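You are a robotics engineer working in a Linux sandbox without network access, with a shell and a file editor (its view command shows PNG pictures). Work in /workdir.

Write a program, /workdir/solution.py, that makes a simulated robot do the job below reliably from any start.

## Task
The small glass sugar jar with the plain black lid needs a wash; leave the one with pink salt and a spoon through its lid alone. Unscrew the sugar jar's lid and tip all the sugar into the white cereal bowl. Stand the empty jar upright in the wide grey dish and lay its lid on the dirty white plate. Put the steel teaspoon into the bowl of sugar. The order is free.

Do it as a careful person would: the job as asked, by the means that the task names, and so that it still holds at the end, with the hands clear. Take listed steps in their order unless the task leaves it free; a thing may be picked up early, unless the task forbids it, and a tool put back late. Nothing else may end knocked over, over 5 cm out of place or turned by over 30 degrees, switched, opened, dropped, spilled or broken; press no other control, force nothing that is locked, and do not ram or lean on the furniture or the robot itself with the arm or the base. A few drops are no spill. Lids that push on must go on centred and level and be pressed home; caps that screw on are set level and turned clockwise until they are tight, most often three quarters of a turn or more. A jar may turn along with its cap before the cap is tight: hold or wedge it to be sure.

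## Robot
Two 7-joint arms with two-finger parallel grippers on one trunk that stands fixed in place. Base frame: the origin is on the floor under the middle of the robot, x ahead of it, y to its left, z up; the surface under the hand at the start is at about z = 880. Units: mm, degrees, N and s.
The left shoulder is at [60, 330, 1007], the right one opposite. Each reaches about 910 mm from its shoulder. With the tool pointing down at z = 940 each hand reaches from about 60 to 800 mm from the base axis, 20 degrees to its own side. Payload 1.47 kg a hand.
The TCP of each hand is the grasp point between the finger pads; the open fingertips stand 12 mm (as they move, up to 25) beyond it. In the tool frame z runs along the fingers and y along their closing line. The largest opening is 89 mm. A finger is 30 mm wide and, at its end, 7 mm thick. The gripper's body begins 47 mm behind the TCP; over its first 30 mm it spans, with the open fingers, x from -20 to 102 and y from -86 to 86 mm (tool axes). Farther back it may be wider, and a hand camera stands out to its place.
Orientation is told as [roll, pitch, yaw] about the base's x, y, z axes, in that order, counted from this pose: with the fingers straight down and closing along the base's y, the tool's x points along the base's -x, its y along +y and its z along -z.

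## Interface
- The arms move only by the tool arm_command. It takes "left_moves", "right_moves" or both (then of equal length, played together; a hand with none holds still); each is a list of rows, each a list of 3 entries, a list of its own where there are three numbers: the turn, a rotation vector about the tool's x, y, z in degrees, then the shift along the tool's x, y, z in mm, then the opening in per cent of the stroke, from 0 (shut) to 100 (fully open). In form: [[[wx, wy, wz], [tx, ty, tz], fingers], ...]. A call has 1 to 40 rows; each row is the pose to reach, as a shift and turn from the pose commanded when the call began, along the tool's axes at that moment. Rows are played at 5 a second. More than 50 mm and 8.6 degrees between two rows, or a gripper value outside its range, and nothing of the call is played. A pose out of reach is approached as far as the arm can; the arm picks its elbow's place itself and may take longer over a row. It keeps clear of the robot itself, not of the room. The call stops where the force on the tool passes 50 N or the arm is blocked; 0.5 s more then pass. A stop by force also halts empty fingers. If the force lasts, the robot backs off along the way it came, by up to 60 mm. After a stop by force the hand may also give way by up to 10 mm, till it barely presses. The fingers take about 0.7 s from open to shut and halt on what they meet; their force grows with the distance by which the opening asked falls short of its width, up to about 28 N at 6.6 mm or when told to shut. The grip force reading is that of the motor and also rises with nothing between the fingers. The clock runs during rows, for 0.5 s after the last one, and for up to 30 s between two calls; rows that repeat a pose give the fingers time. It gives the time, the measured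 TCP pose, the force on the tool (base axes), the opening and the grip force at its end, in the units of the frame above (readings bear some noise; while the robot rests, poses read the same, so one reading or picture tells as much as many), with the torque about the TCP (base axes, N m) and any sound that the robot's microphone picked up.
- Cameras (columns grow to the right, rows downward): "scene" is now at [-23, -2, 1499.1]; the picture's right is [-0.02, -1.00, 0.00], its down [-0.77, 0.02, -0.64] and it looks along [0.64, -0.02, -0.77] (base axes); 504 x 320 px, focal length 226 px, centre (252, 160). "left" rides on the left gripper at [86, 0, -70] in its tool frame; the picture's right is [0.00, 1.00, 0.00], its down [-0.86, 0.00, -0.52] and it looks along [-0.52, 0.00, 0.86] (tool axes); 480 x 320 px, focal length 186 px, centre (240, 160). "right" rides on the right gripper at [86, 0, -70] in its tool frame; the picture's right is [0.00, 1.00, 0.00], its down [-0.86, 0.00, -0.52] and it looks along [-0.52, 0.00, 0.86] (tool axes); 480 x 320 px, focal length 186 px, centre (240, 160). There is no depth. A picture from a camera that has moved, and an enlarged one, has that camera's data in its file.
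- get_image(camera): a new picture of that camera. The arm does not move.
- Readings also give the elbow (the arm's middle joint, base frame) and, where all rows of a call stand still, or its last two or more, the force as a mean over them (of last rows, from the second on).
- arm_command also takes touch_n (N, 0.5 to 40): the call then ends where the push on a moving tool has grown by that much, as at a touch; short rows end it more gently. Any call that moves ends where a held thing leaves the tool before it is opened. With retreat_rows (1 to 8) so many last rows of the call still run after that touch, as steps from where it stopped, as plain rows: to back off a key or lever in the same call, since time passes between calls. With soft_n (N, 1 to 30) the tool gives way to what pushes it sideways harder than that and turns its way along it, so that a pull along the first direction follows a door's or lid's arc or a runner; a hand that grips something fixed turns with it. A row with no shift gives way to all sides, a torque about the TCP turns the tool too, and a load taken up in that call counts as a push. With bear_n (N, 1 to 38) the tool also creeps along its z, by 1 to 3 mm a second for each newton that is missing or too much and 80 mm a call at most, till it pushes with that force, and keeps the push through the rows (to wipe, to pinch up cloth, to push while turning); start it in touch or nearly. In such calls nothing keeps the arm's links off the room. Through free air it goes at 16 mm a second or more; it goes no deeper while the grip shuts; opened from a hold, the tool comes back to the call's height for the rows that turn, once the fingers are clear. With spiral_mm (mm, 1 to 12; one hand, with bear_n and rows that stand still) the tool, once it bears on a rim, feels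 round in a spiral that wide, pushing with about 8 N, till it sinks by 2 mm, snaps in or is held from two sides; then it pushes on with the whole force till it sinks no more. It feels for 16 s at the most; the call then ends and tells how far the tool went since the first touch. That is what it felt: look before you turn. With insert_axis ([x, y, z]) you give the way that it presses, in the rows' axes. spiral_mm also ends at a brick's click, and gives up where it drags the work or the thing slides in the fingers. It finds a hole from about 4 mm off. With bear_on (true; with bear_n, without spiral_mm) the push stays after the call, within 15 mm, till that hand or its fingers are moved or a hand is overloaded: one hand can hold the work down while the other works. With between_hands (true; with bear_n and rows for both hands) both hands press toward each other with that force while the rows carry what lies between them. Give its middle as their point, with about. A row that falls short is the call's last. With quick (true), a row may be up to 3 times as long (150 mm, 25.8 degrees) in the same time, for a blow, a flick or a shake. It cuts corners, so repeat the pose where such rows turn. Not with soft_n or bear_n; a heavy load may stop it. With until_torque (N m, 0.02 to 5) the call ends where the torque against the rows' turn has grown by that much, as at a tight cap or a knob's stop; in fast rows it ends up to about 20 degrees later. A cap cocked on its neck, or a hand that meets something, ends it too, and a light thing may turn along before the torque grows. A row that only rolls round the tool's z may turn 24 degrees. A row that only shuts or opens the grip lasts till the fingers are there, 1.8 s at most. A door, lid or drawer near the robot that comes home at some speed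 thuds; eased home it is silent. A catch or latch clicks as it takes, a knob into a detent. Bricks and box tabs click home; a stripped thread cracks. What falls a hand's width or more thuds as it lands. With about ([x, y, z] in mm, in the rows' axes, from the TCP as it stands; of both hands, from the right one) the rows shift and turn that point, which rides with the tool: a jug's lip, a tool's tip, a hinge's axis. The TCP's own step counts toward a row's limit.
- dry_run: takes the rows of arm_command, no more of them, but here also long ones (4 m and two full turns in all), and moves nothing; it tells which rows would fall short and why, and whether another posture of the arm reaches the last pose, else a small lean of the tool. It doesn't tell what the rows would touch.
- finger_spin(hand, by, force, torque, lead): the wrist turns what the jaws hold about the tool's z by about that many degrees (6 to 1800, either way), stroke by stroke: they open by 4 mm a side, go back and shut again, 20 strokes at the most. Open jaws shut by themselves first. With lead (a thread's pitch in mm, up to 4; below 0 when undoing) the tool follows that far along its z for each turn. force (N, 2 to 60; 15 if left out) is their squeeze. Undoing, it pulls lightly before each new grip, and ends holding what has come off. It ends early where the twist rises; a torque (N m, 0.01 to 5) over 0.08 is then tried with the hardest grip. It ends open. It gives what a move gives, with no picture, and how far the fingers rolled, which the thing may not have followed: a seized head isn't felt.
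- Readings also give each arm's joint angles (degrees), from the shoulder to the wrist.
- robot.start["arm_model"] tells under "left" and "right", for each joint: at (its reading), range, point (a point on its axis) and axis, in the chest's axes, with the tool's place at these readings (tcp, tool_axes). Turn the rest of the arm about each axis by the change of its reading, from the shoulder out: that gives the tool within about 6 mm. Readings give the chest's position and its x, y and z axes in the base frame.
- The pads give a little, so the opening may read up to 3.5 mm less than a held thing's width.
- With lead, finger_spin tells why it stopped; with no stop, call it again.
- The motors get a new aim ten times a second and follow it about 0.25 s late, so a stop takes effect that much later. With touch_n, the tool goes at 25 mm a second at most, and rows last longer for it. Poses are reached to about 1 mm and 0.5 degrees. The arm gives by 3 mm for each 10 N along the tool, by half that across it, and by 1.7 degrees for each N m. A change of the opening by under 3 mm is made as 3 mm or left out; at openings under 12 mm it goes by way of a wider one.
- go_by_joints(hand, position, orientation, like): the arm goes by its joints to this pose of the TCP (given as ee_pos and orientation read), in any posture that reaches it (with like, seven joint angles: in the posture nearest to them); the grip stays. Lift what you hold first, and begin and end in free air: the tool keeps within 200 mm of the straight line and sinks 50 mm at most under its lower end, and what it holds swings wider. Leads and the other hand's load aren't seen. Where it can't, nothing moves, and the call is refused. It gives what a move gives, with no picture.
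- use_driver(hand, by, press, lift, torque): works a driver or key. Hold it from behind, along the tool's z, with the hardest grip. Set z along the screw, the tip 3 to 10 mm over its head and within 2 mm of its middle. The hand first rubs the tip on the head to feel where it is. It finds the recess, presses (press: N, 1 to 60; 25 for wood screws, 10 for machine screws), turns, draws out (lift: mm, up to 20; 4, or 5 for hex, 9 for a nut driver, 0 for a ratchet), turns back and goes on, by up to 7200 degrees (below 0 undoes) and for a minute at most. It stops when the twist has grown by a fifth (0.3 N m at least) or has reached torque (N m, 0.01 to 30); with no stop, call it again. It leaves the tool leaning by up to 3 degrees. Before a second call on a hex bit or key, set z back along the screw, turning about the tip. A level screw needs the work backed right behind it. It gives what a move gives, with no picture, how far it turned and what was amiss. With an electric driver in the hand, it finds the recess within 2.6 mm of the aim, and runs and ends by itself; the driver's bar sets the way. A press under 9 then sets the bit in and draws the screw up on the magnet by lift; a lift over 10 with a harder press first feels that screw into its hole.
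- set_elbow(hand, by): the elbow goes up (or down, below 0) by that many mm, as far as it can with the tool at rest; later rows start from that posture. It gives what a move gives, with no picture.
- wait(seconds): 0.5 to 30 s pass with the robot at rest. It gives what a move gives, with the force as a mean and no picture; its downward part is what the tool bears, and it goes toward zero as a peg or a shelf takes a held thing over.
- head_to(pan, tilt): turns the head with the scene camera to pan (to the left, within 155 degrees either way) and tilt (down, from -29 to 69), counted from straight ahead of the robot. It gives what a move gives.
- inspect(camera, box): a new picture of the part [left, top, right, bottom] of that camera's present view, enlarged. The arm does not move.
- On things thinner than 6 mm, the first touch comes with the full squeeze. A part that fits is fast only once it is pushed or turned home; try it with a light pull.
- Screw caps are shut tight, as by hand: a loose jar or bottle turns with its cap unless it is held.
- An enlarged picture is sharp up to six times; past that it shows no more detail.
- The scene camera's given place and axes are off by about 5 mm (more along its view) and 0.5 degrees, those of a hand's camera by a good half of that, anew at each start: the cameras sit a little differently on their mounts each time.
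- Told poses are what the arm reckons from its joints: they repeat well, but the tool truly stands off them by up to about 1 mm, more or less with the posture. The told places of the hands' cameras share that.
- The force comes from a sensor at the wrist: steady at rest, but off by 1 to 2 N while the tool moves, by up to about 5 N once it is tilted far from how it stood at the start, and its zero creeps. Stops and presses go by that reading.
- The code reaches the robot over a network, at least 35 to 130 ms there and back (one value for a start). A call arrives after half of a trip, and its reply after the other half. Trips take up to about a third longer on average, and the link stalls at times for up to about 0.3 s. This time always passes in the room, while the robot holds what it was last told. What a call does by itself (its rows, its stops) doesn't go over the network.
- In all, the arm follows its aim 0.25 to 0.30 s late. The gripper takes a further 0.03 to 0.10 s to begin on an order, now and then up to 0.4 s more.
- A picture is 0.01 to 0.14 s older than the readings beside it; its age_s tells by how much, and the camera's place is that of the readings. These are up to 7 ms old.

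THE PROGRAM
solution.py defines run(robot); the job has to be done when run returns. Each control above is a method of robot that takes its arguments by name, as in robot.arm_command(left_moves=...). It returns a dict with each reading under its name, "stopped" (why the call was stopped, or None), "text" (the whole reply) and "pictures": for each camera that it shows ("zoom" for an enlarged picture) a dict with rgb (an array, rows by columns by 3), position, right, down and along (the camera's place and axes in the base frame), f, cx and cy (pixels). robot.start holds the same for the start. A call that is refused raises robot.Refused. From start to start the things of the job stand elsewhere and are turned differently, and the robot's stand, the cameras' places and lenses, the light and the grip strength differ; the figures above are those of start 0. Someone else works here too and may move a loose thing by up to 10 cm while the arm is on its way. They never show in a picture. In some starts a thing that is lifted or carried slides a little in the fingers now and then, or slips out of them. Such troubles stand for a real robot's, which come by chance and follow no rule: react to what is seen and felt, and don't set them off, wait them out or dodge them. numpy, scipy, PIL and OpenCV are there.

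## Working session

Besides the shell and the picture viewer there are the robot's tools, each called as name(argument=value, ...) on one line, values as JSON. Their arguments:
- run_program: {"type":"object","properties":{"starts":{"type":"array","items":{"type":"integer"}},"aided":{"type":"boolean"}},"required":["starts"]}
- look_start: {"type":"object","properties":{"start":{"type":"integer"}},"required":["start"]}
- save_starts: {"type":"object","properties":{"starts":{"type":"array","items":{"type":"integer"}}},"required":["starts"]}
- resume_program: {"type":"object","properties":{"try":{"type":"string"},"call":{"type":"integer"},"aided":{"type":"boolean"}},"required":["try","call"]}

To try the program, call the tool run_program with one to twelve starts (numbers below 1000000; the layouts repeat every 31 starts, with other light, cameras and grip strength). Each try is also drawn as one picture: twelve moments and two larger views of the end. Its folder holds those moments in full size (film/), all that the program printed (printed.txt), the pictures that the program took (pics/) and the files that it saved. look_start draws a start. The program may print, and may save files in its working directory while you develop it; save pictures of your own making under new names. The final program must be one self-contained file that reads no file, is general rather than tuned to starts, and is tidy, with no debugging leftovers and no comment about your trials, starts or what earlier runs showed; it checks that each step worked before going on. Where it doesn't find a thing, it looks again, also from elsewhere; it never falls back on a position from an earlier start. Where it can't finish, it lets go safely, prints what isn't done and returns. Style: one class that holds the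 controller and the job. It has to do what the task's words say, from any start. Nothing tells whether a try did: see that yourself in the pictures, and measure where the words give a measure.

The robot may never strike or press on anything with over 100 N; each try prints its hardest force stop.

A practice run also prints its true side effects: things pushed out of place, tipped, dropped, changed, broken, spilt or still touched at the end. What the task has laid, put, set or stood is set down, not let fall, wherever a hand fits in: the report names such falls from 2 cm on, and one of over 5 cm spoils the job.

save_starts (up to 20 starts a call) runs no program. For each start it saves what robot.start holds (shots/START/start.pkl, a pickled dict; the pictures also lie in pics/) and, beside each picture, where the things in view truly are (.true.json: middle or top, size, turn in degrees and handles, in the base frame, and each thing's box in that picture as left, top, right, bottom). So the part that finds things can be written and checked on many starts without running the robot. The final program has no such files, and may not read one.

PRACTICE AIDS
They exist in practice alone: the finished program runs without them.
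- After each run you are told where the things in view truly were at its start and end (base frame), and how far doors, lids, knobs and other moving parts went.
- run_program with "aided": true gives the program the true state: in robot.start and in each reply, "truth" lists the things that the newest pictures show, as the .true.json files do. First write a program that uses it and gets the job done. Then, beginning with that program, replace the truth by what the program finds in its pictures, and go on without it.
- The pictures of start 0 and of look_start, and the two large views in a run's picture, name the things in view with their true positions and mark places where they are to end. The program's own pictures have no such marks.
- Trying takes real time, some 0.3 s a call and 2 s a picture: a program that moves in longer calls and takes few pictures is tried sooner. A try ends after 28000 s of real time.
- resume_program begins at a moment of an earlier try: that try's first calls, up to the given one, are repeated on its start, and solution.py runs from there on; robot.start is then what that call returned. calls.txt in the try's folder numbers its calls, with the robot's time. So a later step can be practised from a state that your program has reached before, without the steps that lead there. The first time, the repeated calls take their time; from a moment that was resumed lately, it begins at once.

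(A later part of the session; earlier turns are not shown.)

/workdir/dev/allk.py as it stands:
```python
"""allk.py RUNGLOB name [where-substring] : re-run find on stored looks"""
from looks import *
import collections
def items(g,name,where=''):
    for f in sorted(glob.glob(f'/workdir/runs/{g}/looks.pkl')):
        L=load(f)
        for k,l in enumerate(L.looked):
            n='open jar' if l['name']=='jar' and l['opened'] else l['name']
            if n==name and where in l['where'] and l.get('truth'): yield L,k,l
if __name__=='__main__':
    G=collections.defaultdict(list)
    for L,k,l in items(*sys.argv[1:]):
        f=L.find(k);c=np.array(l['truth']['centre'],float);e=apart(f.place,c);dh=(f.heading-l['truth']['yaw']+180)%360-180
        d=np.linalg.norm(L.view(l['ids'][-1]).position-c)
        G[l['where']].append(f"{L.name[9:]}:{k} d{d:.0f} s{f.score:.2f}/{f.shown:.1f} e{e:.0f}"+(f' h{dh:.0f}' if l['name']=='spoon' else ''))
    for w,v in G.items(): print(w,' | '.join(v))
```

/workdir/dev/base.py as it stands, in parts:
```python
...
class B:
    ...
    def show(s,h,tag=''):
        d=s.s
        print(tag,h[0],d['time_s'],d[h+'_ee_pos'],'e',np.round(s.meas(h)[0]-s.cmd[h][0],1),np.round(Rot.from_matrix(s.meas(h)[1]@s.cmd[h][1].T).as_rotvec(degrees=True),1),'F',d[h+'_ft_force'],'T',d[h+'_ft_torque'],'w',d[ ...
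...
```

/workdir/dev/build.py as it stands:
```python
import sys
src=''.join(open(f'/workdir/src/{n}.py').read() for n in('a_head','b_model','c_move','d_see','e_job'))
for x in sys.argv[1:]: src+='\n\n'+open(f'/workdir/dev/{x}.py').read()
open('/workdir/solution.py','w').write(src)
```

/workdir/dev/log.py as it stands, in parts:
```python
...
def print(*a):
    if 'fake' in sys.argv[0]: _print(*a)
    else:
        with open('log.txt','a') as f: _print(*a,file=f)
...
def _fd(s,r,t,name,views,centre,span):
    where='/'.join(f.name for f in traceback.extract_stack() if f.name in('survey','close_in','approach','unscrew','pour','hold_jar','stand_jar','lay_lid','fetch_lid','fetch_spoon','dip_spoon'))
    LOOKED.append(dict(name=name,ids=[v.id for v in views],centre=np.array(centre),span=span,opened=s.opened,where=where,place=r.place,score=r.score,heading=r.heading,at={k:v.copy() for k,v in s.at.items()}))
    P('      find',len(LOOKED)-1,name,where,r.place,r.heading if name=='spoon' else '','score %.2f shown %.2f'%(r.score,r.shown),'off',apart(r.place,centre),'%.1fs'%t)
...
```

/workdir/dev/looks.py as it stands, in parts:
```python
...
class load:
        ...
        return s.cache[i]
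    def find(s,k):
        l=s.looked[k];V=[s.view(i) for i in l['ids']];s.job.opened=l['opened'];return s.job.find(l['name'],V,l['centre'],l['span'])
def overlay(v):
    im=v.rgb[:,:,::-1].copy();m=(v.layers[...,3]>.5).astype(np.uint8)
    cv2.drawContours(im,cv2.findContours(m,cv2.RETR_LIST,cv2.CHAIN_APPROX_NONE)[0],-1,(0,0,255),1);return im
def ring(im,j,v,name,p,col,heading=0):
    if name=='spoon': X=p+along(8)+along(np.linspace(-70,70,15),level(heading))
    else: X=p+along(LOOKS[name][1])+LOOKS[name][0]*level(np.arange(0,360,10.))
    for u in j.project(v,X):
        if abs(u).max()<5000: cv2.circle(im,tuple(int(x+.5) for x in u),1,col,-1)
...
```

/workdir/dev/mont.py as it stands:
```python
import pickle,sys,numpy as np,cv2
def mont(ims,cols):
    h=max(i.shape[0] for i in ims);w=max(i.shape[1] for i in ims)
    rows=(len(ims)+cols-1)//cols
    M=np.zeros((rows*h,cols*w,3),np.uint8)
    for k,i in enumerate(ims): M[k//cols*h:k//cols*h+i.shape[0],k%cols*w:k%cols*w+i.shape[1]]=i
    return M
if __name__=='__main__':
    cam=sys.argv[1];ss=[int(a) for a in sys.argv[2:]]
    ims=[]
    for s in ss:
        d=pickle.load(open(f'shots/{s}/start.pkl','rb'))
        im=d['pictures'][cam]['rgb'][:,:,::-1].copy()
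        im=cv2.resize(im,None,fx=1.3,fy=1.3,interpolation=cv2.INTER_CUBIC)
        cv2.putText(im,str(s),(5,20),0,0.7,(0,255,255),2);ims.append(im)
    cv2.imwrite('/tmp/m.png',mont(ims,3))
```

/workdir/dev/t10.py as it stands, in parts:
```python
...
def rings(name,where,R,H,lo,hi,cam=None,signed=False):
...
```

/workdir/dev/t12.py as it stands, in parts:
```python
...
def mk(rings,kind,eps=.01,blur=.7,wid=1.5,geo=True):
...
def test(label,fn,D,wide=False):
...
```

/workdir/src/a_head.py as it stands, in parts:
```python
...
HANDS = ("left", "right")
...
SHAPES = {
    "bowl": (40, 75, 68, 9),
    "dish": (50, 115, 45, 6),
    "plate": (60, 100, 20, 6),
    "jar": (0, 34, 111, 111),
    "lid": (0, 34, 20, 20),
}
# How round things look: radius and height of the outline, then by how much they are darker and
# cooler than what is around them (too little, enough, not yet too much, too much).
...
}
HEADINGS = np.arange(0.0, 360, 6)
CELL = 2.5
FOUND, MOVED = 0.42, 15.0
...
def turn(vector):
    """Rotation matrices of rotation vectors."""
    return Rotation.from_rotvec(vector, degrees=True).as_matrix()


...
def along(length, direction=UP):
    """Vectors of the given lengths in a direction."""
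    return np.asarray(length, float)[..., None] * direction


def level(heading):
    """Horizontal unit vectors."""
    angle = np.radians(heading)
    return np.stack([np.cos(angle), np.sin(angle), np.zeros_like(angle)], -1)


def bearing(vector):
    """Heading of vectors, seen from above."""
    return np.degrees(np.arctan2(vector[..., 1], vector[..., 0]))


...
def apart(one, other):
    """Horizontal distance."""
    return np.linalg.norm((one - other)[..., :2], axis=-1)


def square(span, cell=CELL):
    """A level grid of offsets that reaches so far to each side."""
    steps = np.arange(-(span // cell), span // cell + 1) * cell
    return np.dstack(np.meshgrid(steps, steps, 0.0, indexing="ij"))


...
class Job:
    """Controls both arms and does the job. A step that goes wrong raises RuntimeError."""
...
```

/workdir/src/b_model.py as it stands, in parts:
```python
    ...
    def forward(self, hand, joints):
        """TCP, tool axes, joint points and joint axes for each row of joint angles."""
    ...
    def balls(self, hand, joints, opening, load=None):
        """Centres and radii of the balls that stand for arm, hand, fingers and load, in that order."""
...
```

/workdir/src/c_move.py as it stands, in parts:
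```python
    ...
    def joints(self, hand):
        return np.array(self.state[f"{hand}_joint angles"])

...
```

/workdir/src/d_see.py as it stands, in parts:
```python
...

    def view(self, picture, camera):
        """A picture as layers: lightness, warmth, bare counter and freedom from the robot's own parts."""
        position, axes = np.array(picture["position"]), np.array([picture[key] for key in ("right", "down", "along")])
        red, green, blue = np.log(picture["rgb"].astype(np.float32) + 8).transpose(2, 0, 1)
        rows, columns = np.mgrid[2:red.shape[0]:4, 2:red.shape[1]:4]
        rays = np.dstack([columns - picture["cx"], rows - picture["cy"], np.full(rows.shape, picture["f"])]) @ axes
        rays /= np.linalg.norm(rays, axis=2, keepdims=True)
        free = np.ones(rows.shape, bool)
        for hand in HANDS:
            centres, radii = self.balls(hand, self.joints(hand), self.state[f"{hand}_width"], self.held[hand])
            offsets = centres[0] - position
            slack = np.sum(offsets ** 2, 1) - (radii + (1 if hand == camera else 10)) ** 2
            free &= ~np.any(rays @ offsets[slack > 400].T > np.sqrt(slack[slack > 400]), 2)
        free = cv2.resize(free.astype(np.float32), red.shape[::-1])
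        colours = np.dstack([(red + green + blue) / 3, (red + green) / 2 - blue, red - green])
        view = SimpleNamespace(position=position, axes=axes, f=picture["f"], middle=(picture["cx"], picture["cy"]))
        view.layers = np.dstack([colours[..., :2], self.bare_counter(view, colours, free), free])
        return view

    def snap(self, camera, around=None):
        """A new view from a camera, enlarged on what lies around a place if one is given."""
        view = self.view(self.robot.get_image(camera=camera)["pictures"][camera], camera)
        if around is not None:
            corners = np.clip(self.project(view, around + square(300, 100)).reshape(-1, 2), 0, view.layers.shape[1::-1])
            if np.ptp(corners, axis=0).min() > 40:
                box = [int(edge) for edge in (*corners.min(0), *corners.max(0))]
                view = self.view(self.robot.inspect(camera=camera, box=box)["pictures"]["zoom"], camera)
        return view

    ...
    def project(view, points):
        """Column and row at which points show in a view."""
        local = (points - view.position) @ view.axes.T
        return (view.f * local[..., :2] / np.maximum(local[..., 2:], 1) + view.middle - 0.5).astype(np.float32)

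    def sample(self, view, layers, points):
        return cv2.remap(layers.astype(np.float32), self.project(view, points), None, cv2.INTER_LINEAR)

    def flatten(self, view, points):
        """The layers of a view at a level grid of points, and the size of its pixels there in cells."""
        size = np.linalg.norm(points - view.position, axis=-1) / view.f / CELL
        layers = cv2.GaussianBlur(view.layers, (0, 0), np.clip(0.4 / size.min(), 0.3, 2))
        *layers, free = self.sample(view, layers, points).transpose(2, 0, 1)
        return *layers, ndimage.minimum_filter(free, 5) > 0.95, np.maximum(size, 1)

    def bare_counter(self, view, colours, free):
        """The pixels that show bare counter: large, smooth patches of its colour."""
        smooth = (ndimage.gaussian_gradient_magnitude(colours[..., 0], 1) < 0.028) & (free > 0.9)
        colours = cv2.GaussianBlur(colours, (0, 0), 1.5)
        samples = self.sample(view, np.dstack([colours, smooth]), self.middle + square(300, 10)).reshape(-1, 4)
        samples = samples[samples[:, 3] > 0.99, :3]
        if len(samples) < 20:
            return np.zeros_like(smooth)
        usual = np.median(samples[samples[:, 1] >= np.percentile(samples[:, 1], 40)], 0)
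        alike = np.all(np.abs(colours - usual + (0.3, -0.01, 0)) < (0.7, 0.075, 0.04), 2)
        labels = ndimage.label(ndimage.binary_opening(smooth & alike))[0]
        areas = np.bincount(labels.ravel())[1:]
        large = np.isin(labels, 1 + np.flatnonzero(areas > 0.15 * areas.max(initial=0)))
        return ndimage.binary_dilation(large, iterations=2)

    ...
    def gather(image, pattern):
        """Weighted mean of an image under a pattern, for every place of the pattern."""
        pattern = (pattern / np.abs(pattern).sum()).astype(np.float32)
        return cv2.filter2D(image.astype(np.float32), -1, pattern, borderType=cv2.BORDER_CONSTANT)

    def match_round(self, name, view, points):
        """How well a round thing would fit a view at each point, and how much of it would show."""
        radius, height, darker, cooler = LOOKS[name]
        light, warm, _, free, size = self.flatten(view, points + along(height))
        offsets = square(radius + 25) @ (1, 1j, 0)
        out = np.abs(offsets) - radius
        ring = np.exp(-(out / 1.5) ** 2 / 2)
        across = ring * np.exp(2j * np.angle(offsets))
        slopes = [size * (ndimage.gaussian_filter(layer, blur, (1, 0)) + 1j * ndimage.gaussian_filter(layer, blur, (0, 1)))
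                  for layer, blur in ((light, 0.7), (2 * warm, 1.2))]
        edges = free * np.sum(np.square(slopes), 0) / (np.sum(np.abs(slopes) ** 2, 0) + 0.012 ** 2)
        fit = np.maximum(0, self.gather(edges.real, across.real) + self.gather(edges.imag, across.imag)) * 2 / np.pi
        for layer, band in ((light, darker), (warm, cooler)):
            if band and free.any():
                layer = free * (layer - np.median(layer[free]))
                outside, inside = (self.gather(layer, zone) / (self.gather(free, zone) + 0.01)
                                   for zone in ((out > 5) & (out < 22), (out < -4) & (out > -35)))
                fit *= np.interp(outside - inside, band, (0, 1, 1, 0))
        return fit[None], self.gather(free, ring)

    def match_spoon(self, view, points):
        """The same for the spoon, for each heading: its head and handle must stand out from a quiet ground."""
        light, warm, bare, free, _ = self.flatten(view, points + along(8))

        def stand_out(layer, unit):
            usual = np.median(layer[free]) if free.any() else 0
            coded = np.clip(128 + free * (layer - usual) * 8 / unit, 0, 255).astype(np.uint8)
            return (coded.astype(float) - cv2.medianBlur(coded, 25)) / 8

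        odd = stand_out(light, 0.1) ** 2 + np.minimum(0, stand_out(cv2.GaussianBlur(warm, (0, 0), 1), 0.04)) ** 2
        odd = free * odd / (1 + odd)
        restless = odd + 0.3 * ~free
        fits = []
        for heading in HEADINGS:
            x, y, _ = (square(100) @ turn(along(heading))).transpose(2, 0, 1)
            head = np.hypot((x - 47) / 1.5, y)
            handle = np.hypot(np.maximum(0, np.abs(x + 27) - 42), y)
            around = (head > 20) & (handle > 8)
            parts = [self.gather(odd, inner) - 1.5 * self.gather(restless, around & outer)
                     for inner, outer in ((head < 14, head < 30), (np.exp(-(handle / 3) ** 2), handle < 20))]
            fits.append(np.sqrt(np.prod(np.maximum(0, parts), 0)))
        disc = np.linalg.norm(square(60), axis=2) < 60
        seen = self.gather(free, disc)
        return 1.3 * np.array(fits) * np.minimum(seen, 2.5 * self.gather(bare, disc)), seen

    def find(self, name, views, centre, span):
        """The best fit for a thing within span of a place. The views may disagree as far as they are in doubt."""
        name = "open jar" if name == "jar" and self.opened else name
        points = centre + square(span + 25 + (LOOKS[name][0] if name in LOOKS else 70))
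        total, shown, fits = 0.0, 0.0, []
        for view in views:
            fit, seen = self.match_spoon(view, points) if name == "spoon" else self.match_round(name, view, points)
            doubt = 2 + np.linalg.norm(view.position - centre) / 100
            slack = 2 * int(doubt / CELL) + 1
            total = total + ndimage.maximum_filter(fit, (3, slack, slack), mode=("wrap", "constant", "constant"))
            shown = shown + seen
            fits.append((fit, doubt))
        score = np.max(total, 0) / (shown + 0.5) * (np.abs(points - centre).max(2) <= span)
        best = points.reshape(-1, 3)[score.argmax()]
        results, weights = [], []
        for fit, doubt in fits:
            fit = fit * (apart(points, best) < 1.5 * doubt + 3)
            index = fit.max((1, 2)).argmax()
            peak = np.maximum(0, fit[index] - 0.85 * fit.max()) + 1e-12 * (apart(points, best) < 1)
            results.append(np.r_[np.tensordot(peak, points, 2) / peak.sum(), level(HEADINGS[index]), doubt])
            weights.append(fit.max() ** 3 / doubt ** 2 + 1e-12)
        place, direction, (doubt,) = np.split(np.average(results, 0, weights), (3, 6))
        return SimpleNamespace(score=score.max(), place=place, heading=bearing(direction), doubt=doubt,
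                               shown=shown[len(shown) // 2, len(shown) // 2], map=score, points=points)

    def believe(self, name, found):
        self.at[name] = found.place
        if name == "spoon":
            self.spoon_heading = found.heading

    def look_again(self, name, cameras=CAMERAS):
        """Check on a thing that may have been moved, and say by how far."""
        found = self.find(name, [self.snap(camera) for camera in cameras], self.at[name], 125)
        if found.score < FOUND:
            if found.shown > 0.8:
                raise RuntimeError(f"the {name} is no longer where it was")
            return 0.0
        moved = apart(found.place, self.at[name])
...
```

```bash
cd /workdir/dev && cat > t13.py <<'E'
from t12 import *
D=list(items('016_*','open jar'))
E=lambda r,h,w:(r,h,'e',w)
R=lambda r,h,w:(r,h,'r',w)
test('e+foot',mk([E(33,84,.5),E(33,6,.5)],0),D)
test('e+foot+neck',mk([E(33,84,.4),E(33,6,.35),E(29,103,.25)],0),D)
test('e+foot+mid',mk([E(33,84,.4),E(33,6,.35),E(33,45,.25)],0),D)
test('4',mk([E(32,85,.25),E(33,6,.25),E(33,45,.25),E(29,102,.25)],0),D)
test('4r',mk([R(31,86,.25),E(33,6,.25),E(33,45,.25),E(32,85,.25)],0),D)
test('3r',mk([R(31,86,1/3),E(33,6,1/3),E(32,85,1/3)],0),D)
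test('3r.03',mk([R(31,86,1/3),E(33,6,1/3),E(32,85,1/3)],0,eps=.03,blur=.9),D)
test('3r w2.5',mk([R(31,86,1/3),E(33,6,1/3),E(32,85,1/3)],0,wid=2.5),D)
test('3r w1',mk([R(31,86,1/3),E(33,6,1/3),E(32,85,1/3)],0,wid=1),D)
E
python t13.py
```

```text
e+foot approach t0.45/0.52 f0.34/0.39 r1.31 e3/5 || close_in t0.38/0.41 f0.24/0.34 r1.29 e4/5 || close_in< t0.36/0.42 f0.21/0.26 r1.56 e3/7 || survey t0.22/0.48 f0.32/0.41 r0.86 e4/11
e+foot+neck approach t0.38/0.44 f0.28/0.33 r1.24 e4/7 || close_in t0.36/0.39 f0.20/0.25 r1.57 e4/6 || close_in< t0.28/0.36 f0.20/0.26 r1.34 e3/6 || survey t0.21/0.40 f0.26/0.32 r0.89 e4/13
e+foot+mid approach t0.36/0.42 f0.32/0.36 r1.09 e4/6 || close_in t0.34/0.37 f0.24/0.39 r0.99 e5/9 || close_in< t0.34/0.40 f0.20/0.23 r1.52 e2/5 || survey t0.14/0.36 f0.27/0.34 r0.56 e3/71
4 approach t0.33/0.37 f0.29/0.34 r1.06 e8/8 || close_in t0.31/0.35 f0.21/0.25 r1.35 e5/8 || close_in< t0.29/0.33 f0.17/0.22 r1.54 e4/6 || survey t0.17/0.31 f0.23/0.31 r0.78 e5/73
4r approach t0.27/0.34 f0.28/0.36 r1.00 e5/9 || close_in t0.28/0.31 f0.21/0.27 r1.06 e4/9 || close_in< t0.24/0.32 f0.17/0.21 r1.33 e4/7 || survey t0.15/0.35 f0.23/0.30 r0.67 e3/72
3r approach t0.30/0.39 f0.29/0.36 r1.05 e3/8 || close_in t0.29/0.33 f0.20/0.25 r1.25 e4/8 || close_in< t0.24/0.32 f0.18/0.24 r1.00 e4/6 || survey t0.22/0.47 f0.26/0.37 r0.96 e4/11
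3r.03 approach t0.30/0.38 f0.27/0.34 r1.07 e4/6 || close_in t0.28/0.32 f0.20/0.25 r1.18 e3/7 || close_in< t0.25/0.30 f0.17/0.23 r1.12 e4/6 || survey t0.22/0.46 f0.28/0.36 r0.96 e4/11
3r w2.5 approach t0.27/0.35 f0.26/0.31 r1.06 e4/7 || close_in t0.25/0.30 f0.18/0.22 r1.25 e4/8 || close_in< t0.22/0.29 f0.17/0.22 r0.98 e4/8 || survey t0.19/0.40 f0.25/0.33 r0.89 e4/69
3r w1 approach t0.31/0.41 f0.31/0.39 r1.09 e3/8 || close_in t0.31/0.34 f0.22/0.27 r1.23 e4/8 || close_in< t0.24/0.34 f0.19/0.25 r0.98 e5/8 || survey t0.23/0.49 f0.27/0.39 r0.99 e5/11
```

```bash
cd /workdir/dev && sed -i '/^R=np.arange/,$d' t10.py && cat > t14.py <<'E'
from t10 import *
rings('bowl','pour',np.arange(60,85,.5),np.arange(50,80,1.),0,300);rings('bowl','survey',np.arange(60,85,.5),np.arange(50,80,1.),300,1000)
rings('dish','stand_jar',np.arange(100,125,.5),np.arange(30,60,1.),0,330);rings('dish','survey',np.arange(100,125,.5),np.arange(30,60,1.),300,1000)
rings('plate','survey',np.arange(85,110,.5),np.arange(5,35,1.),300,1000)
for n in('bowl','dish','plate'):
    E=np.array([(L.find(k).place-l['truth']['centre'])[:2] for L,k,l in items('016_*',n,'survey') if k<4]);print(n,E.mean(0).round(1),E.std(0).round(1),np.sort(np.linalg.norm(E,axis=1)).round(0))
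E
python t14.py; python looks.py 4 016_start15:14 016_start14:16 016_start11:16 016_start0:15
```

```text
bowl pour 0 300 24 [(0.26, 'h70 r73.0'), (0.23, 'h78 r65.0'), (0.14, 'h59 r64.5'), (0.13, 'h53 r70.5'), (0.13, 'h52 r60.0')]
bowl survey 300 1000 144 [(0.62, 'h67 r74.0')]
dish stand_jar 0 330 12 [(0.24, 'h50 r110.5'), (0.23, 'h57 r107.0'), (0.23, 'h44 r114.5'), (0.23, 'h35 r121.5'), (0.22, 'h33 r123.5')]
dish survey 300 1000 128 [(0.51, 'h49 r114.5')]
plate survey 300 1000 131 [(0.65, 'h20 r100.0'), (0.57, 'h6 r109.5'), (0.38, 'h5 r85.0')]
bowl [0.4 0.5] [1.6 3. ] [1. 1. 1. 1. 2. 2. 2. 3. 4. 5. 6. 6.]
dish [-0.6 -0.2] [2.3 3.5] [2. 2. 2. 3. 3. 4. 4. 4. 5. 5. 5. 8.]
plate [0.2 2.3] [2.3 3.7] [ 1.  1.  2.  2.  2.  3.  3.  4.  4.  6.  8. 11.]
```

View /tmp/m.png

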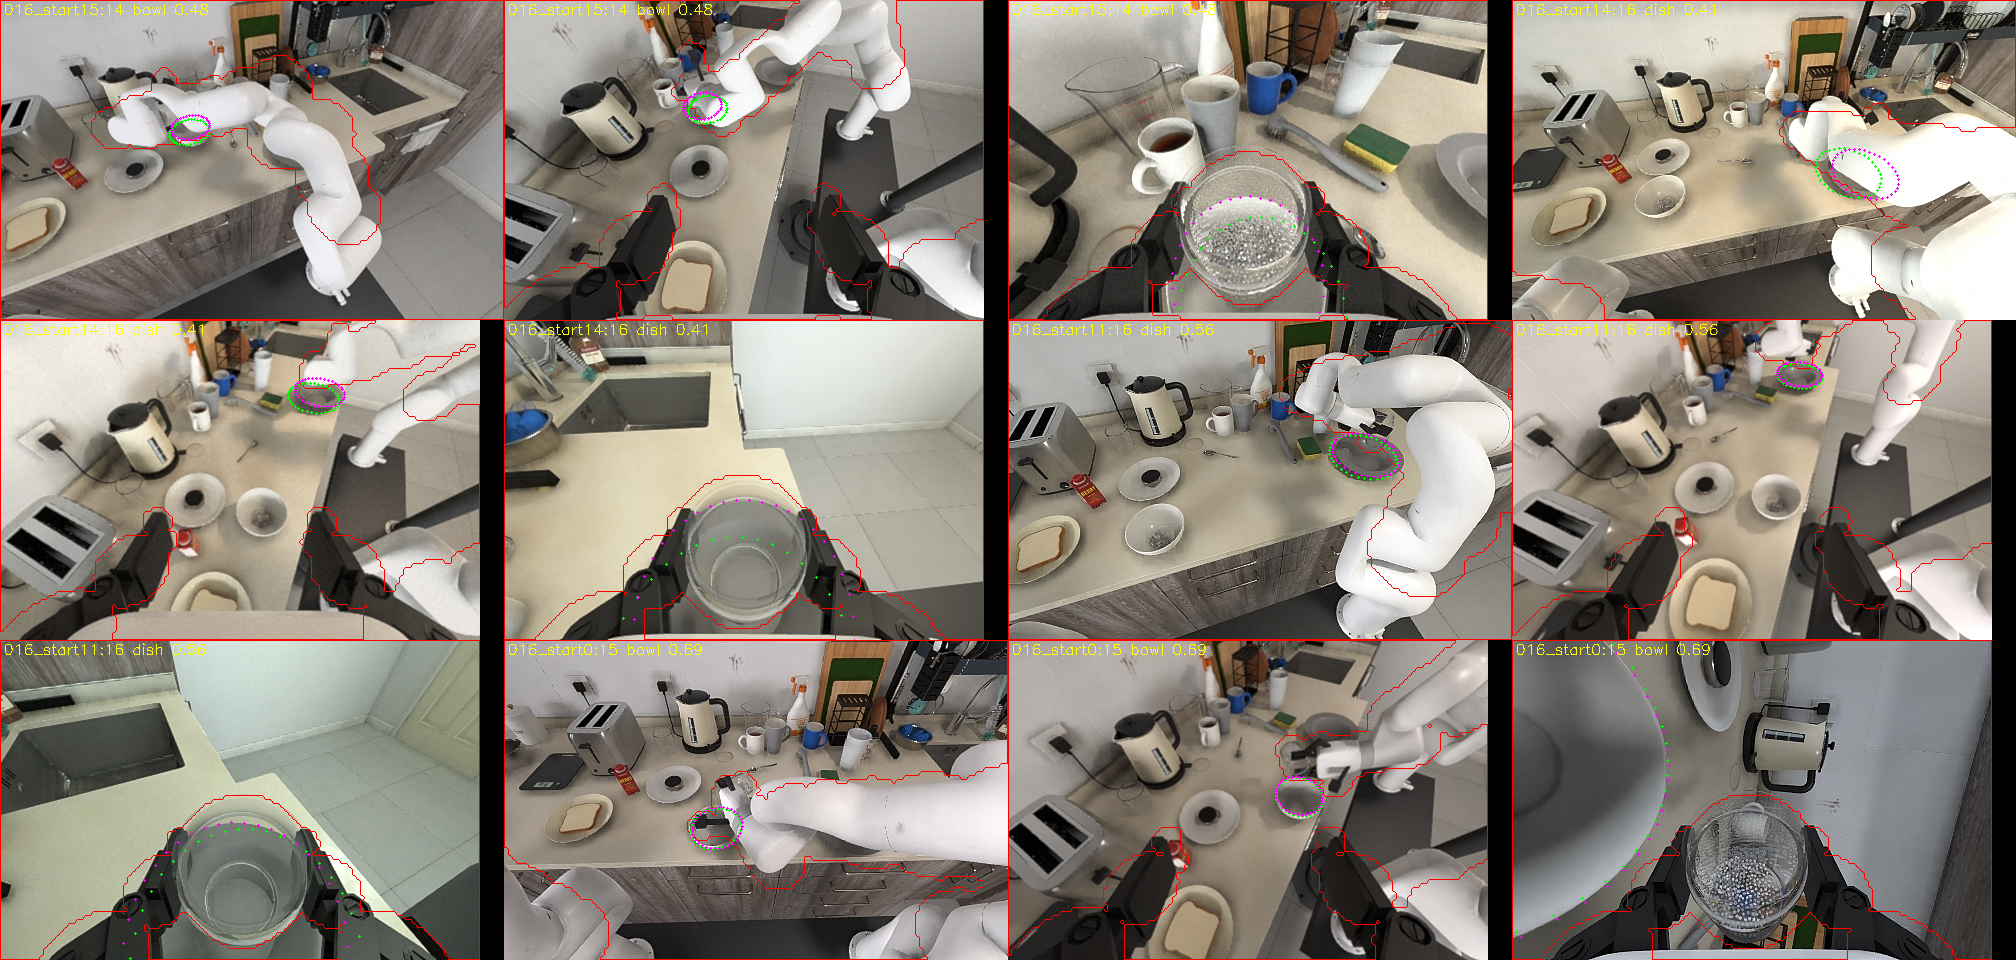

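```bash
cd /workdir && cp -r src src_016 && python - <<'E'
import re
p='src/a_head.py';s=open(p).read()
a=s.index('# How round things look');b=s.index('HEADINGS =')
s=s[:a]+'''# How round things look: the radius and height of their outlines, then by how much they are darker and
# cooler than what is around them (too little, enough, not yet too much, too much).
LOOKS = {
    "bowl": ([(74, 68)], (-1.2, -0.8, 0.15, 0.5), (-0.02, 0.05, 0.3, 0.45)),
    "dish": ([(114, 46)], (-0.1, 0.15, 1.1, 1.6), (-0.02, 0.05, 0.3, 0.45)),
    "plate": ([(99, 20)], (-1.0, -0.7, 0.05, 0.3), (-0.02, 0.05, 0.3, 0.45)),
    "jar": ([(31.5, 108)], (0.4, 1.2, 8, 9), None),
    "lid": ([(31.5, 19)], (0.4, 1.2, 8, 9), None),
    "open jar": ([(33, 84), (33, 6)], None, None),
}
'''+s[b:]
open(p,'w').write(s)

p='src/d_see.py';s=open(p).read()
a=s.index('    def view(self');b=s.index('    def snap(')
s=s[:a]+'''    def view(self, picture, camera):
        """A picture as layers: lightness, warmth, bare counter and nearness of the robot's own parts."""
        position, axes = np.array(picture["position"]), np.array([picture[key] for key in ("right", "down", "along")])
        red, green, blue = np.log(picture["rgb"].astype(np.float32) + 8).transpose(2, 0, 1)
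        rows, columns = np.mgrid[2:red.shape[0]:4, 2:red.shape[1]:4]
        rays = np.dstack([columns - picture["cx"], rows - picture["cy"], np.full(rows.shape, picture["f"])]) @ axes
        rays /= np.linalg.norm(rays, axis=2, keepdims=True)
        nearness = np.zeros(rows.shape, np.float32)
        for hand in HANDS:
            centres, radii = self.balls(hand, self.joints(hand), self.state[f"{hand}_width"], self.held[hand])
            for offset, radius in zip(centres[0] - position, radii + (-1 if hand == camera else 10)):
                distance = np.linalg.norm(offset)
                if distance > radius + 5:
                    hidden = rays @ offset > np.sqrt(distance ** 2 - radius ** 2)
                    nearness = np.maximum(nearness, hidden / np.float32(distance))
        nearness = cv2.resize(nearness, red.shape[::-1], interpolation=cv2.INTER_NEAREST)
        colours = np.dstack([(red + green + blue) / 3, (red + green) / 2 - blue, red - green])
        view = SimpleNamespace(position=position, axes=axes, f=picture["f"], middle=(picture["cx"], picture["cy"]))
        view.layers = np.dstack([colours[..., :2], self.bare_counter(view, colours, nearness == 0), 1 - nearness])
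        return view

'''+s[b:]
s=s.replace('''        size = np.linalg.norm(points - view.position, axis=-1) / view.f / CELL
        layers = cv2.GaussianBlur(view.layers, (0, 0), np.clip(0.4 / size.min(), 0.3, 2))
        *layers, free = self.sample(view, layers, points).transpose(2, 0, 1)
        return *layers, ndimage.minimum_filter(free, 5) > 0.95, np.maximum(size, 1)
''','''        distance = np.linalg.norm(points - view.position, axis=-1)
        size = distance / view.f / CELL
        layers = cv2.GaussianBlur(view.layers[..., :3], (0, 0), np.clip(0.4 / size.min(), 0.3, 2))
        free = self.sample(view, view.layers[..., 3], points) > 1 - 1 / distance
        return *self.sample(view, layers, points).transpose(2, 0, 1), ndimage.minimum_filter(free, 5), np.maximum(size, 1)
''')
s=s.replace("< 0.028) & (free > 0.9)","< 0.028) & free")
a=s.index('    def match_round(');b=s.index('    def match_spoon(')
s=s[:a]+'''    def match_round(self, name, view, points):
        """How well a round thing would fit a view at each point, and how much of it would show."""
        outlines, darker, cooler = LOOKS[name]
        fit = 1.0
        for radius, height in outlines[::-1]:
            light, warm, _, free, size = self.flatten(view, points + along(height))
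            offsets = square(radius + 25) @ (1, 1j, 0)
            out = np.abs(offsets) - radius
            ring = np.exp(-(out / 1.5) ** 2 / 2)
            across = ring * np.exp(2j * np.angle(offsets))
            slopes = [size * (ndimage.gaussian_filter(layer, blur, (1, 0)) + 1j * ndimage.gaussian_filter(layer, blur, (0, 1)))
                      for layer, blur in ((light, 0.7), (2 * warm, 1.2))]
            edges = free * np.sum(np.square(slopes), 0) / (np.sum(np.abs(slopes) ** 2, 0) + 0.012 ** 2)
            agreement = (self.gather(edges.real, across.real) + self.gather(edges.imag, across.imag)) * 2 / np.pi
            fit = fit * np.maximum(0.02, agreement) ** (1 / len(outlines))
        for layer, band in ((light, darker), (warm, cooler)):
            if band and free.any():
                layer = free * (layer - np.median(layer[free]))
                outside, inside = (self.gather(layer, zone) / (self.gather(free, zone) + 0.01)
                                   for zone in ((out > 5) & (out < 22), (out < -4) & (out > -35)))
                fit *= np.interp(outside - inside, band, (0, 1, 1, 0))
        return fit[None], self.gather(free, ring)

'''+s[b:]
a=s.index('    def find(');b=s.index('    def believe(')
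s=s[:a]+'''    def find(self, name, views, centre, span):
        """The best fit for a thing within span of a place; where it is known to have been, less will do.

        The views may disagree as far as they are in doubt.
        """
        kind = "open jar" if name == "jar" and self.opened else name
        points = centre + square(span + 25 + (SHAPES[name][1] if name in SHAPES else 70))
        headings = level(HEADINGS if name == "spoon" else np.zeros(1))
        total, shown, fits = 0.0, 0.0, []
        for view in views:
            fit, seen = self.match_spoon(view, points) if name == "spoon" else self.match_round(kind, view, points)
            doubt = 2 + np.linalg.norm(view.position - centre) / 100
            slack = 2 * int(doubt / CELL) + 1
            total = total + ndimage.maximum_filter(fit, (3, slack, slack), mode=("wrap", "constant", "constant"))
            shown = shown + seen
            fits.append((fit, doubt))

        def around(place, distance, direction):
            return (apart(points, place) < distance) & (headings @ direction > 0.95)[:, None, None]

        score = total / (shown + 0.5) * (np.abs(points - centre).max(2) <= span)
        if name in self.at:
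            score *= 1 + 0.6 * around(self.at[name], MOVED, level(self.spoon_heading * (name == "spoon")))
        turned, *cell = np.unravel_index(score.argmax(), score.shape)
        best = points[tuple(cell)]
        results, weights = [], []
        for fit, doubt in fits:
            fit = fit * around(best, 1.5 * doubt + 3, headings[turned]) + 1e-6 * around(best, 1, headings[turned])
            peak = np.maximum(0, fit - 0.85 * fit.max())
            peak /= peak.sum()
            results.append(np.r_[np.tensordot(peak.sum(0), points, 2), peak.sum((1, 2)) @ headings, doubt])
            weights.append(fit.max() ** 3 / doubt ** 2)
        place, direction, (doubt,) = np.split(np.average(results, 0, weights), (3, 6))
        return SimpleNamespace(score=score.max(), place=place, heading=bearing(direction), doubt=doubt,
                               shown=shown[len(shown) // 2, len(shown) // 2], map=score.max(0), points=points)

'''+s[b:]
open(p,'w').write(s)
E
python dev/build.py && cd dev && python - <<'E'
s=open('looks.py').read()
s=s.replace("s.job.opened=l['opened'];return","s.job.opened=l['opened'];s.job.at=dict(l['at']) if prior else {};s.job.spoon_heading=l.get('h0',s.h0(k));return").replace("def find(s,k):","def h0(s,k):\n        P=[l for l in s.looked[:k] if l['name']=='spoon' and l.get('truth')];return P[-1]['truth']['yaw'] if P else 0\n    def find(s,k,prior=True):")
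s=s.replace("(v.layers[...,3]>.5)","(v.layers[...,3]==1)").replace("along(LOOKS[name][1])+LOOKS[name][0]*","along(LOOKS[name][0][0][1])+LOOKS[name][0][0][0]*")
open('looks.py','w').write(s)
E
cat > tab.py <<'E'
"""tab.py RUNGLOB names.. : true / false scores without the prior, errors with it"""
from allk import *
def tab(g,name,show=True):
    G=collections.defaultdict(list)
    for L,k,l in items(g,name):
        f0=L.find(k,False);f=L.find(k);c=np.array(l['truth']['centre'],float);d=apart(f0.points,c)
        t=(f0.map*(d<12)).max();fa=(f0.map*(d>(60 if name=='spoon' else 28))).max();dd=np.linalg.norm(L.view(l['ids'][-1]).position-c)
        w='/'.join(l['where'].split('/')[-2:])+('<' if dd<145 and 'close' in l['where'] else '')+('W' if l['span']>200 else '')
        dh=abs((f.heading-l['truth']['yaw']+180)%360-180)*(name=='spoon')
        G[w].append((t,fa,apart(f.place,c),dh,f.shown,f.doubt,f"{L.name.split('start')[1]}:{k}"))
    for w,v in G.items():
        a=np.array([x[:6] for x in v]);m=np.median(a,0);nm=[x[6] for x in v]
        print(f'{name:9}{w:24} n{len(v):3} true {a[:,0].min():.2f}({nm[a[:,0].argmin()]})/{m[0]:.2f} false {m[1]:.2f}/{a[:,1].max():.2f}({nm[a[:,1].argmax()]}) err {m[2]:.0f}/{np.sort(a[:,2])[-min(2,len(a))]:.0f}/{a[:,2].max():.0f}({nm[a[:,2].argmax()]}) dh {m[3]:.0f}/{a[:,3].max():.0f} shown {a[:,4].min():.1f}/{m[4]:.1f} doubt {m[5]:.0f}')
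if __name__=='__main__':
    for n in sys.argv[2:]: tab(sys.argv[1],n)
E
(python tab.py '016_*' jar 'open jar' lid bowl dish plate > /tmp/a.txt &  python tab.py '016_*' spoon >/tmp/b.txt; wait); cat /tmp/a.txt /tmp/b.txt
```

```text
jar      surveyW                  n 12 true 0.61(6:3)/0.85 false 0.31/0.41(20:3) err 3/4/4(27:3) dh 0/0 shown 4.4/4.7 doubt 9
jar      hold_jar/approach        n 19 true 0.54(20:4)/0.78 false 0.20/0.32(27:4) err 3/5/5(14:4) dh 0/0 shown 1.0/2.0 doubt 5
jar      hold_jar/close_in        n 38 true 0.01(20:5)/0.65 false 0.10/0.22(10:6) err 3/6/80(20:5) dh 0/0 shown 1.0/1.0 doubt 4
jar      hold_jar/close_in<       n 16 true 0.00(20:7)/0.60 false 0.21/0.35(11:7) err 3/7/73(20:7) dh 0/0 shown 1.0/1.0 doubt 4
jar      unscrew                  n 12 true 0.17(20:33)/0.61 false 0.07/0.29(8:12) err 2/4/5(11:8) dh 0/0 shown 1.0/1.0 doubt 4
jar      survey                   n  3 true 0.78(20:28)/0.80 false 0.36/0.37(20:14) err 2/2/2(20:28) dh 0/0 shown 3.0/3.0 doubt 10
open jar hold_jar/approach        n 12 true 0.43(27:10)/0.49 false 0.29/0.36(0:10) err 3/5/5(11:10) dh 0/0 shown 1.3/1.8 doubt 6
open jar hold_jar/close_in        n 24 true 0.36(15:12)/0.40 false 0.21/0.28(8:15) err 4/5/9(3:16) dh 0/0 shown 1.0/1.0 doubt 4
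open jar hold_jar/close_in<       n 12 true 0.34(15:13)/0.39 false 0.20/0.23(10:13) err 2/6/8(7:13) dh 0/0 shown 1.0/1.0 doubt 4
open jar survey                   n 26 true 0.24(9:34)/0.48 false 0.27/0.34(0:30) err 4/10/10(11:30) dh 0/0 shown 1.3/2.8 doubt 10
lid      survey                   n 26 true 0.38(27:21)/0.79 false 0.43/0.54(0:31) err 4/6/7(0:21) dh 0/0 shown 1.0/3.0 doubt 10
bowl     surveyW                  n 12 true 0.57(3:0)/0.78 false 0.37/0.49(10:0) err 2/6/6(10:0) dh 0/0 shown 4.6/4.7 doubt 9
bowl     pour/approach            n 12 true 0.27(7:14)/0.43 false 0.33/0.44(15:14) err 10/16/21(15:14) dh 0/0 shown 0.4/0.7 doubt 9
bowl     pour                     n 12 true 0.52(27:15)/0.62 false 0.31/0.40(0:15) err 4/6/9(15:15) dh 0/0 shown 0.8/1.2 doubt 6
bowl     survey                   n 29 true 0.47(27:28)/0.72 false 0.40/0.49(10:17) err 3/7/7(10:27) dh 0/0 shown 1.6/3.0 doubt 9
bowl     dip_spoon/approach       n 13 true 0.42(20:51)/0.56 false 0.31/0.38(0:26) err 5/7/9(15:26) dh 0/0 shown 1.4/1.9 doubt 7
dish     surveyW                  n 12 true 0.67(9:1)/0.80 false 0.43/0.56(27:1) err 4/6/6(9:1) dh 0/0 shown 4.7/4.8 doubt 9
dish     stand_jar/approach       n 12 true 0.34(14:16)/0.57 false 0.46/0.58(8:20) err 9/17/18(11:16) dh 0/0 shown 0.7/1.2 doubt 12
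dish     survey                   n 29 true 0.59(14:37)/0.70 false 0.48/0.54(11:18) err 4/13/14(14:37) dh 0/0 shown 1.4/2.7 doubt 10
plate    surveyW                  n 12 true 0.70(27:2)/0.82 false 0.50/0.59(10:2) err 3/8/10(20:2) dh 0/0 shown 4.7/4.7 doubt 9
plate    lay_lid/approach         n 12 true 0.58(20:34)/0.68 false 0.43/0.51(0:9) err 4/8/8(14:9) dh 0/0 shown 1.3/1.9 doubt 6
plate    survey                   n 29 true 0.48(27:19)/0.76 false 0.48/0.57(0:19) err 3/8/9(27:19) dh 0/0 shown 1.3/2.7 doubt 10
spoon    surveyW                  n 12 true 0.66(9:26)/0.75 false 0.30/0.38(7:22) err 4/6/9(27:22) dh 3/5 shown 3.0/3.0 doubt 10
spoon    fetch_spoon/approach     n 14 true 0.38(9:27)/0.62 false 0.18/0.31(27:23) err 3/6/8(14:23) dh 1/3 shown 2.7/3.0 doubt 5
spoon    fetch_spoon/close_in     n 17 true 0.24(3:29)/0.39 false 0.19/0.27(11:24) err 5/9/9(3:29) dh 1/4 shown 0.6/0.9 doubt 4
spoon    fetch_spoon/close_in<    n 11 true 0.04(7:25)/0.27 false 0.16/0.26(7:25) err 4/13/135(7:25) dh 2/21 shown 0.6/0.8 doubt 3
spoon    survey                   n  2 true 0.73(7:31)/0.74 false 0.24/0.24(7:31) err 4/3/4(7:31) dh 1/1 shown 3.0/3.0 doubt 10
```

```bash
cd /workdir/dev && cat > t15.py <<'E'
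from allk import *
def mk(ge=0,close=0,hid=.3,pen=1.5,unit=.1,hw=3,med=25):
    def match_spoon(self, view, points):
        light, warm, bare, free, _ = self.flatten(view, points + along(8))
        def stand_out(layer, unit):
            usual = np.median(layer[free]) if free.any() else 0
            coded = np.clip(128 + free * (layer - usual) * 8 / unit, 0, 255).astype(np.uint8)
            return (coded.astype(float) - cv2.medianBlur(coded, med)) / 8
        odd = stand_out(light, unit) ** 2 + np.minimum(0, stand_out(cv2.GaussianBlur(warm, (0, 0), 1), 0.04)) ** 2
        if ge: odd+=(ndimage.gaussian_laplace(light,.7)/ge)**2
        odd = free * odd / (1 + odd)
        full=ndimage.grey_closing(odd,close) if close else odd
        restless = odd + hid * ~free
        fits = []
        for heading in HEADINGS:
            x, y, _ = (square(100) @ turn(along(heading))).transpose(2, 0, 1)
            head = np.hypot((x - 47) / 1.5, y)
            handle = np.hypot(np.maximum(0, np.abs(x + 27) - 42), y)
            around = (head > 20) & (handle > 8)
            parts = [self.gather(full, inner) - pen * self.gather(restless, around & outer)
                     for inner, outer in ((head < 14, head < 30), (np.exp(-(handle / hw) ** 2), handle < 20))]
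            fits.append(np.sqrt(np.prod(np.maximum(0, parts), 0)))
        disc = np.linalg.norm(square(60), axis=2) < 60
        seen = self.gather(free, disc)
        return 1.3 * np.array(fits) * np.minimum(seen, 2.5 * self.gather(bare, disc)), seen
    return match_spoon
def test(label,fn,D):
    S.Job.match_spoon=fn;G=collections.defaultdict(list)
    for L,k,l in D:
        f=L.find(k,False);c=np.array(l['truth']['centre'],float);d=apart(f.points,c)
        t=(f.map*(d<12)).max();fa=(f.map*(d>60)).max()
        if 'close' in l['where']: f=L.find(k)
        e=np.abs((f.place-c)@turn(along(l['truth']['yaw'])))
        G[l['where'][-8:]].append((t,fa,e[0],e[1]))
    print(label,' || '.join(f'{w} t{np.min(v,0)[0]:.2f}/{np.median(v,0)[0]:.2f} f{np.median(v,0)[1]:.2f}/{np.max(v,0)[1]:.2f} ex{np.median(v,0)[2]:.0f}/{np.max(v,0)[2]:.0f} ey{np.median(v,0)[3]:.0f}/{np.max(v,0)[3]:.0f}' for w,v in G.items()),flush=True)
D=[x for x in items('016_*','spoon') if (x[0].name,x[1])!=('016_start7',25)]
for a in sys.argv[1:]: test(a,eval(f'mk({a})'),D)
E
(python t15.py "" "ge=.03" "close=3" "hid=0" > /tmp/a.txt &  python t15.py "ge=.03,close=3,hid=.1" "ge=.06,close=3,hid=.1,unit=.15" "pen=1,hid=.1" "ge=.03,unit=.25,close=3,hid=.1" >/tmp/b.txt; wait); cat /tmp/a.txt /tmp/b.txt
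```

```text
Still running in the background as job /tmp/bash_jobs.1000/18295a7f6e51 (pid 4414).
```

```bash
cd /workdir/dev && grep -E -B3 -A1 "!! stopped" ../runs/016_start20/log.txt | cut -c1-230 | head -24; cat > t16.py <<'E'
from looks import *
L=load('016_start20');j=L.job
for h in HANDS:
  for q in ([-25,74,76,137,5,-71,-71],[-19,58,80,135,29,-75,-79],[-35,77,78,136,-5,-40,-73]):
    t,R,P,A=j.forward(h,np.array(q,float));c,r=j.balls(h,np.array(q,float),89)
    print(h,q,'tcp',t[0].round(),'elbow',P[0,3].round(),'ax4',A[0,3].round(2),'wrist',P[0,5].round(),'ax6',A[0,5].round(2),'clear',(c[0,:10,2]-r[:10]-880).round())
E
python t16.py
```

```text
    93.5 close_in right [529.7, 1.0, 973.0] F [0.9, 2.2, -1.9] T [0.11, -0.17, -0.21] w 88.8 0.2 
      find 10 jar unscrew/hold_jar/close_in [547.7, 15.0, 880.0]  score 0.64 shown 0.86 off 1.9 0.0s
        true jar err [-1.3, 1.0] 0 score 0.64 shown 0.86 10 unscrew/hold_jar/close_in
!! stopped 95.3 stopped in row 3 (right hand): the arm was blocked; the commanded pose is now the measured one
!! key 95.3 stops so far 1
--
    132.6 close_in right [530.0, 1.4, 973.0] F [1.1, 2.1, -1.9] T [0.1, -0.16, -0.17] w 88.8 0.1 
      find 17 jar unscrew/hold_jar/close_in [548.0, 15.1, 880.0]  score 0.63 shown 0.84 off 2.2 0.0s
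        true jar err [-1.0, 1.1] 0 score 0.63 shown 0.84 17 unscrew/hold_jar/close_in
!! stopped 134.2 stopped in row 3 (right hand): the arm was blocked (forearm on something outside); the commanded pose is now the measured one
!! key 134.2 hardest press of base, trunk or arm so far 34 N
--
    170.2 close_in right [529.7, 1.7, 972.8] F [0.6, 1.9, -1.7] T [0.09, -0.17, -0.21] w 88.8 0.0 
      find 24 jar unscrew/hold_jar/close_in [548.8, 15.0, 880.0]  score 0.65 shown 0.85 off 2.9 0.0s
        true jar err [-0.2, 1.0] 0 score 0.65 shown 0.85 24 unscrew/hold_jar/close_in
!! stopped 171.9 stopped in row 3 (right hand): the arm was blocked (forearm on something outside); the commanded pose is now the measured one
!! key 171.9 hardest press of base, trunk or arm so far 34 N
left [-25, 74, 76, 137, 5, -71, -71] tcp [546. -12. 934.] elbow [ 340.  404. 1076.] ax4 [ 0.14  0.33 -0.93] wrist [304.  77. 954.] ax6 [ 0.06  0.36 -0.93] clear [ 19.  43.  71.  98. 122. 142. 128. 138. 114.  89.]
left [-19, 58, 80, 135, 29, -75, -79] tcp [538.  -6. 973.] elbow [ 316.  363. 1155.] ax4 [ 0.44  0.33 -0.84] wrist [ 287.   44. 1012.] ax6 [-0.03  0.51 -0.86] clear [ 77. 109. 145. 180. 213. 241. 207. 205. 158. 112.]
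left [-35, 77, 78, 136, -5, -40, -73] tcp [537. -56. 937.] elbow [ 325.  453. 1062.] ax4 [ 0.06  0.3  -0.95] wrist [348. 118. 959.] ax6 [ 0.15  0.28 -0.95] clear [ 24.  45.  69.  92. 112. 128. 114. 124. 105.  85.]
right [-25, 74, 76, 137, 5, -71, -71] tcp [546.  12. 934.] elbow [ 340. -405. 1076.] ax4 [-0.14  0.33  0.93] wrist [304. -77. 954.] ax6 [-0.06  0.36  0.93] clear [ 19.  43.  71.  98. 122. 142. 128. 138. 114.  89.]
right [-19, 58, 80, 135, 29, -75, -79] tcp [538.   6. 973.] elbow [ 316. -364. 1155.] ax4 [-0.44  0.33  0.84] wrist [ 287.  -44. 1012.] ax6 [0.03 0.51 0.86] clear [ 77. 109. 145. 180. 213. 241. 207. 205. 158. 112.]
right [-35, 77, 78, 136, -5, -40, -73] tcp [537.  56. 937.] elbow [ 325. -453. 1062.] ax4 [-0.06  0.3   0.95] wrist [ 348. -118.  960.] ax6 [-0.15  0.28  0.95] clear [ 25.  45.  69.  92. 112. 128. 114. 124. 105.  85.]
```

```bash
cat /tmp/a.txt /tmp/b.txt; cd /workdir/dev; cat > t17.py <<'E'
# carve the arm's links in their own frames with "looks like bare counter"
from looks import *
fr={}
g=np.arange(-160,161,8.);G=np.stack(np.meshgrid(g,g,g,indexing='ij'),-1).reshape(-1,3)
acc={}
for f in sorted(glob.glob('/workdir/runs/016_*/looks.pkl')):
    L=load(f);j=L.job
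    for i,p in enumerate(L.pics):
        v=L.view(i);j.state.update(p['state'])
        rgb=v.rgb;r,gg,b=np.log(rgb.astype(np.float32)+8).transpose(2,0,1);col=np.dstack([(r+gg+b)/3,(r+gg)/2-b,r-gg])
        bare=v.layers[...,2]>.5
        if bare.sum()<4000: continue
        cs=cv2.GaussianBlur(col,(0,0),1.);u=np.median(cs[bare],0)
        bare=ndimage.binary_opening((cs[...,1]>u[1]-.04)&(cs[...,0]>u[0]-1.)).astype(np.float32)
        for h in HANDS:
            if h==p['cam']: continue
            t,R,P,A=[x[0] for x in j.forward(h,j.joints(h))]
            for nm,o,z,y in(('wrist5',P[5],A[4],A[5]),('wrist6',P[5],A[6],A[5]),('elbow4',P[3],A[4],A[3])):
                X=o+G@np.array([np.cross(y,z),y,z]);uv=j.project(v,X);dep=(X-v.position)@v.axes[2]
                d=X-v.position;k=(880-v.position[2])/np.minimum(d[:,2],-1e-3);gp=v.position+d*k[:,None]
                ok=(dep>60)&(uv>0).all(1)&(uv<np.array(bare.shape[::-1])-1).all(1)&(apart(gp,j.middle)<330)&(k>1)
                a=acc.setdefault((h,nm),np.zeros((2,len(G))));iu=uv[ok].round().astype(int)
                a[0,ok]+=bare[iu[:,1],iu[:,0]];a[1,ok]+=1
    L.cache.clear()
ims=[]
for (h,nm),a in sorted(acc.items()):
    fr=(a[0]/np.maximum(a[1],1)).reshape(41,41,41);n=a[1].reshape(41,41,41);fr[n<8]=.5
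    for ax,lab in((0,'y right, z up'),(1,'x right, z up'),(2,'x right, y up')):
        m=fr.take(range(19,22),ax).mean(ax).T[::-1];im=cv2.cvtColor(cv2.resize(np.uint8(np.clip(m*2.5,0,1)*255),(328,328),interpolation=0),cv2.COLOR_GRAY2BGR)
        for t in range(-150,151,50): cv2.circle(im,(164+t,164),2,(0,0,255),-1);cv2.circle(im,(164,164+t),2,(0,0,255),-1)
        cv2.putText(im,f'{h} {nm} {lab}',(3,14),0,.5,(255,0,255));ims.append(im)
cv2.imwrite('/tmp/m.png',mont(ims,6))
E
time python t17.py
```

```text
 survey t0.66/0.75 f0.29/0.38 ex3/8 ey2/5 || approach t0.38/0.62 f0.18/0.31 ex3/8 ey1/4 || close_in t0.21/0.37 f0.17/0.27 ex4/13 ey2/7
ge=.03 survey t0.00/0.00 f0.00/0.02 ex316/563 ey294/559 || approach t0.00/0.00 f0.00/0.00 ex180/306 ey248/303 || close_in t0.00/0.00 f0.00/0.07 ex114/307 ey156/304
close=3 survey t0.67/0.76 f0.33/0.44 ex3/8 ey2/5 || approach t0.42/0.65 f0.21/0.33 ex3/8 ey1/3 || close_in t0.25/0.40 f0.18/0.29 ex3/11 ey2/6
hid=0 survey t0.66/0.75 f0.29/0.38 ex3/8 ey2/5 || approach t0.38/0.64 f0.23/0.31 ex3/6 ey2/4 || close_in t0.30/0.43 f0.26/0.37 ex4/14 ey2/7
ge=.03,close=3,hid=.1 survey t0.00/0.00 f0.06/0.08 ex317/491 ey312/557 || approach t0.00/0.00 f0.04/0.07 ex94/130 ey103/123 || close_in t0.00/0.00 f0.13/0.20 ex84/169 ey72/170
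ge=.06,close=3,hid=.1,unit=.15 survey t0.08/0.14 f0.11/0.14 ex4/385 ey2/305 || approach t0.10/0.15 f0.05/0.09 ex2/10 ey2/6 || close_in t0.07/0.17 f0.12/0.28 ex6/82 ey2/169
pen=1,hid=.1 survey t0.73/0.81 f0.43/0.47 ex3/8 ey2/5 || approach t0.43/0.71 f0.31/0.46 ex2/6 ey2/4 || close_in t0.38/0.49 f0.34/0.43 ex4/14 ey2/7
ge=.03,unit=.25,close=3,hid=.1 survey t0.00/0.00 f0.06/0.08 ex301/490 ey312/558 || approach t0.00/0.00 f0.04/0.07 ex94/129 ey103/122 || close_in t0.00/0.00 f0.12/0.21 ex84/128 ey73/141
real	0m41.699s
user	1m21.997s
sys	0m0.433s
```

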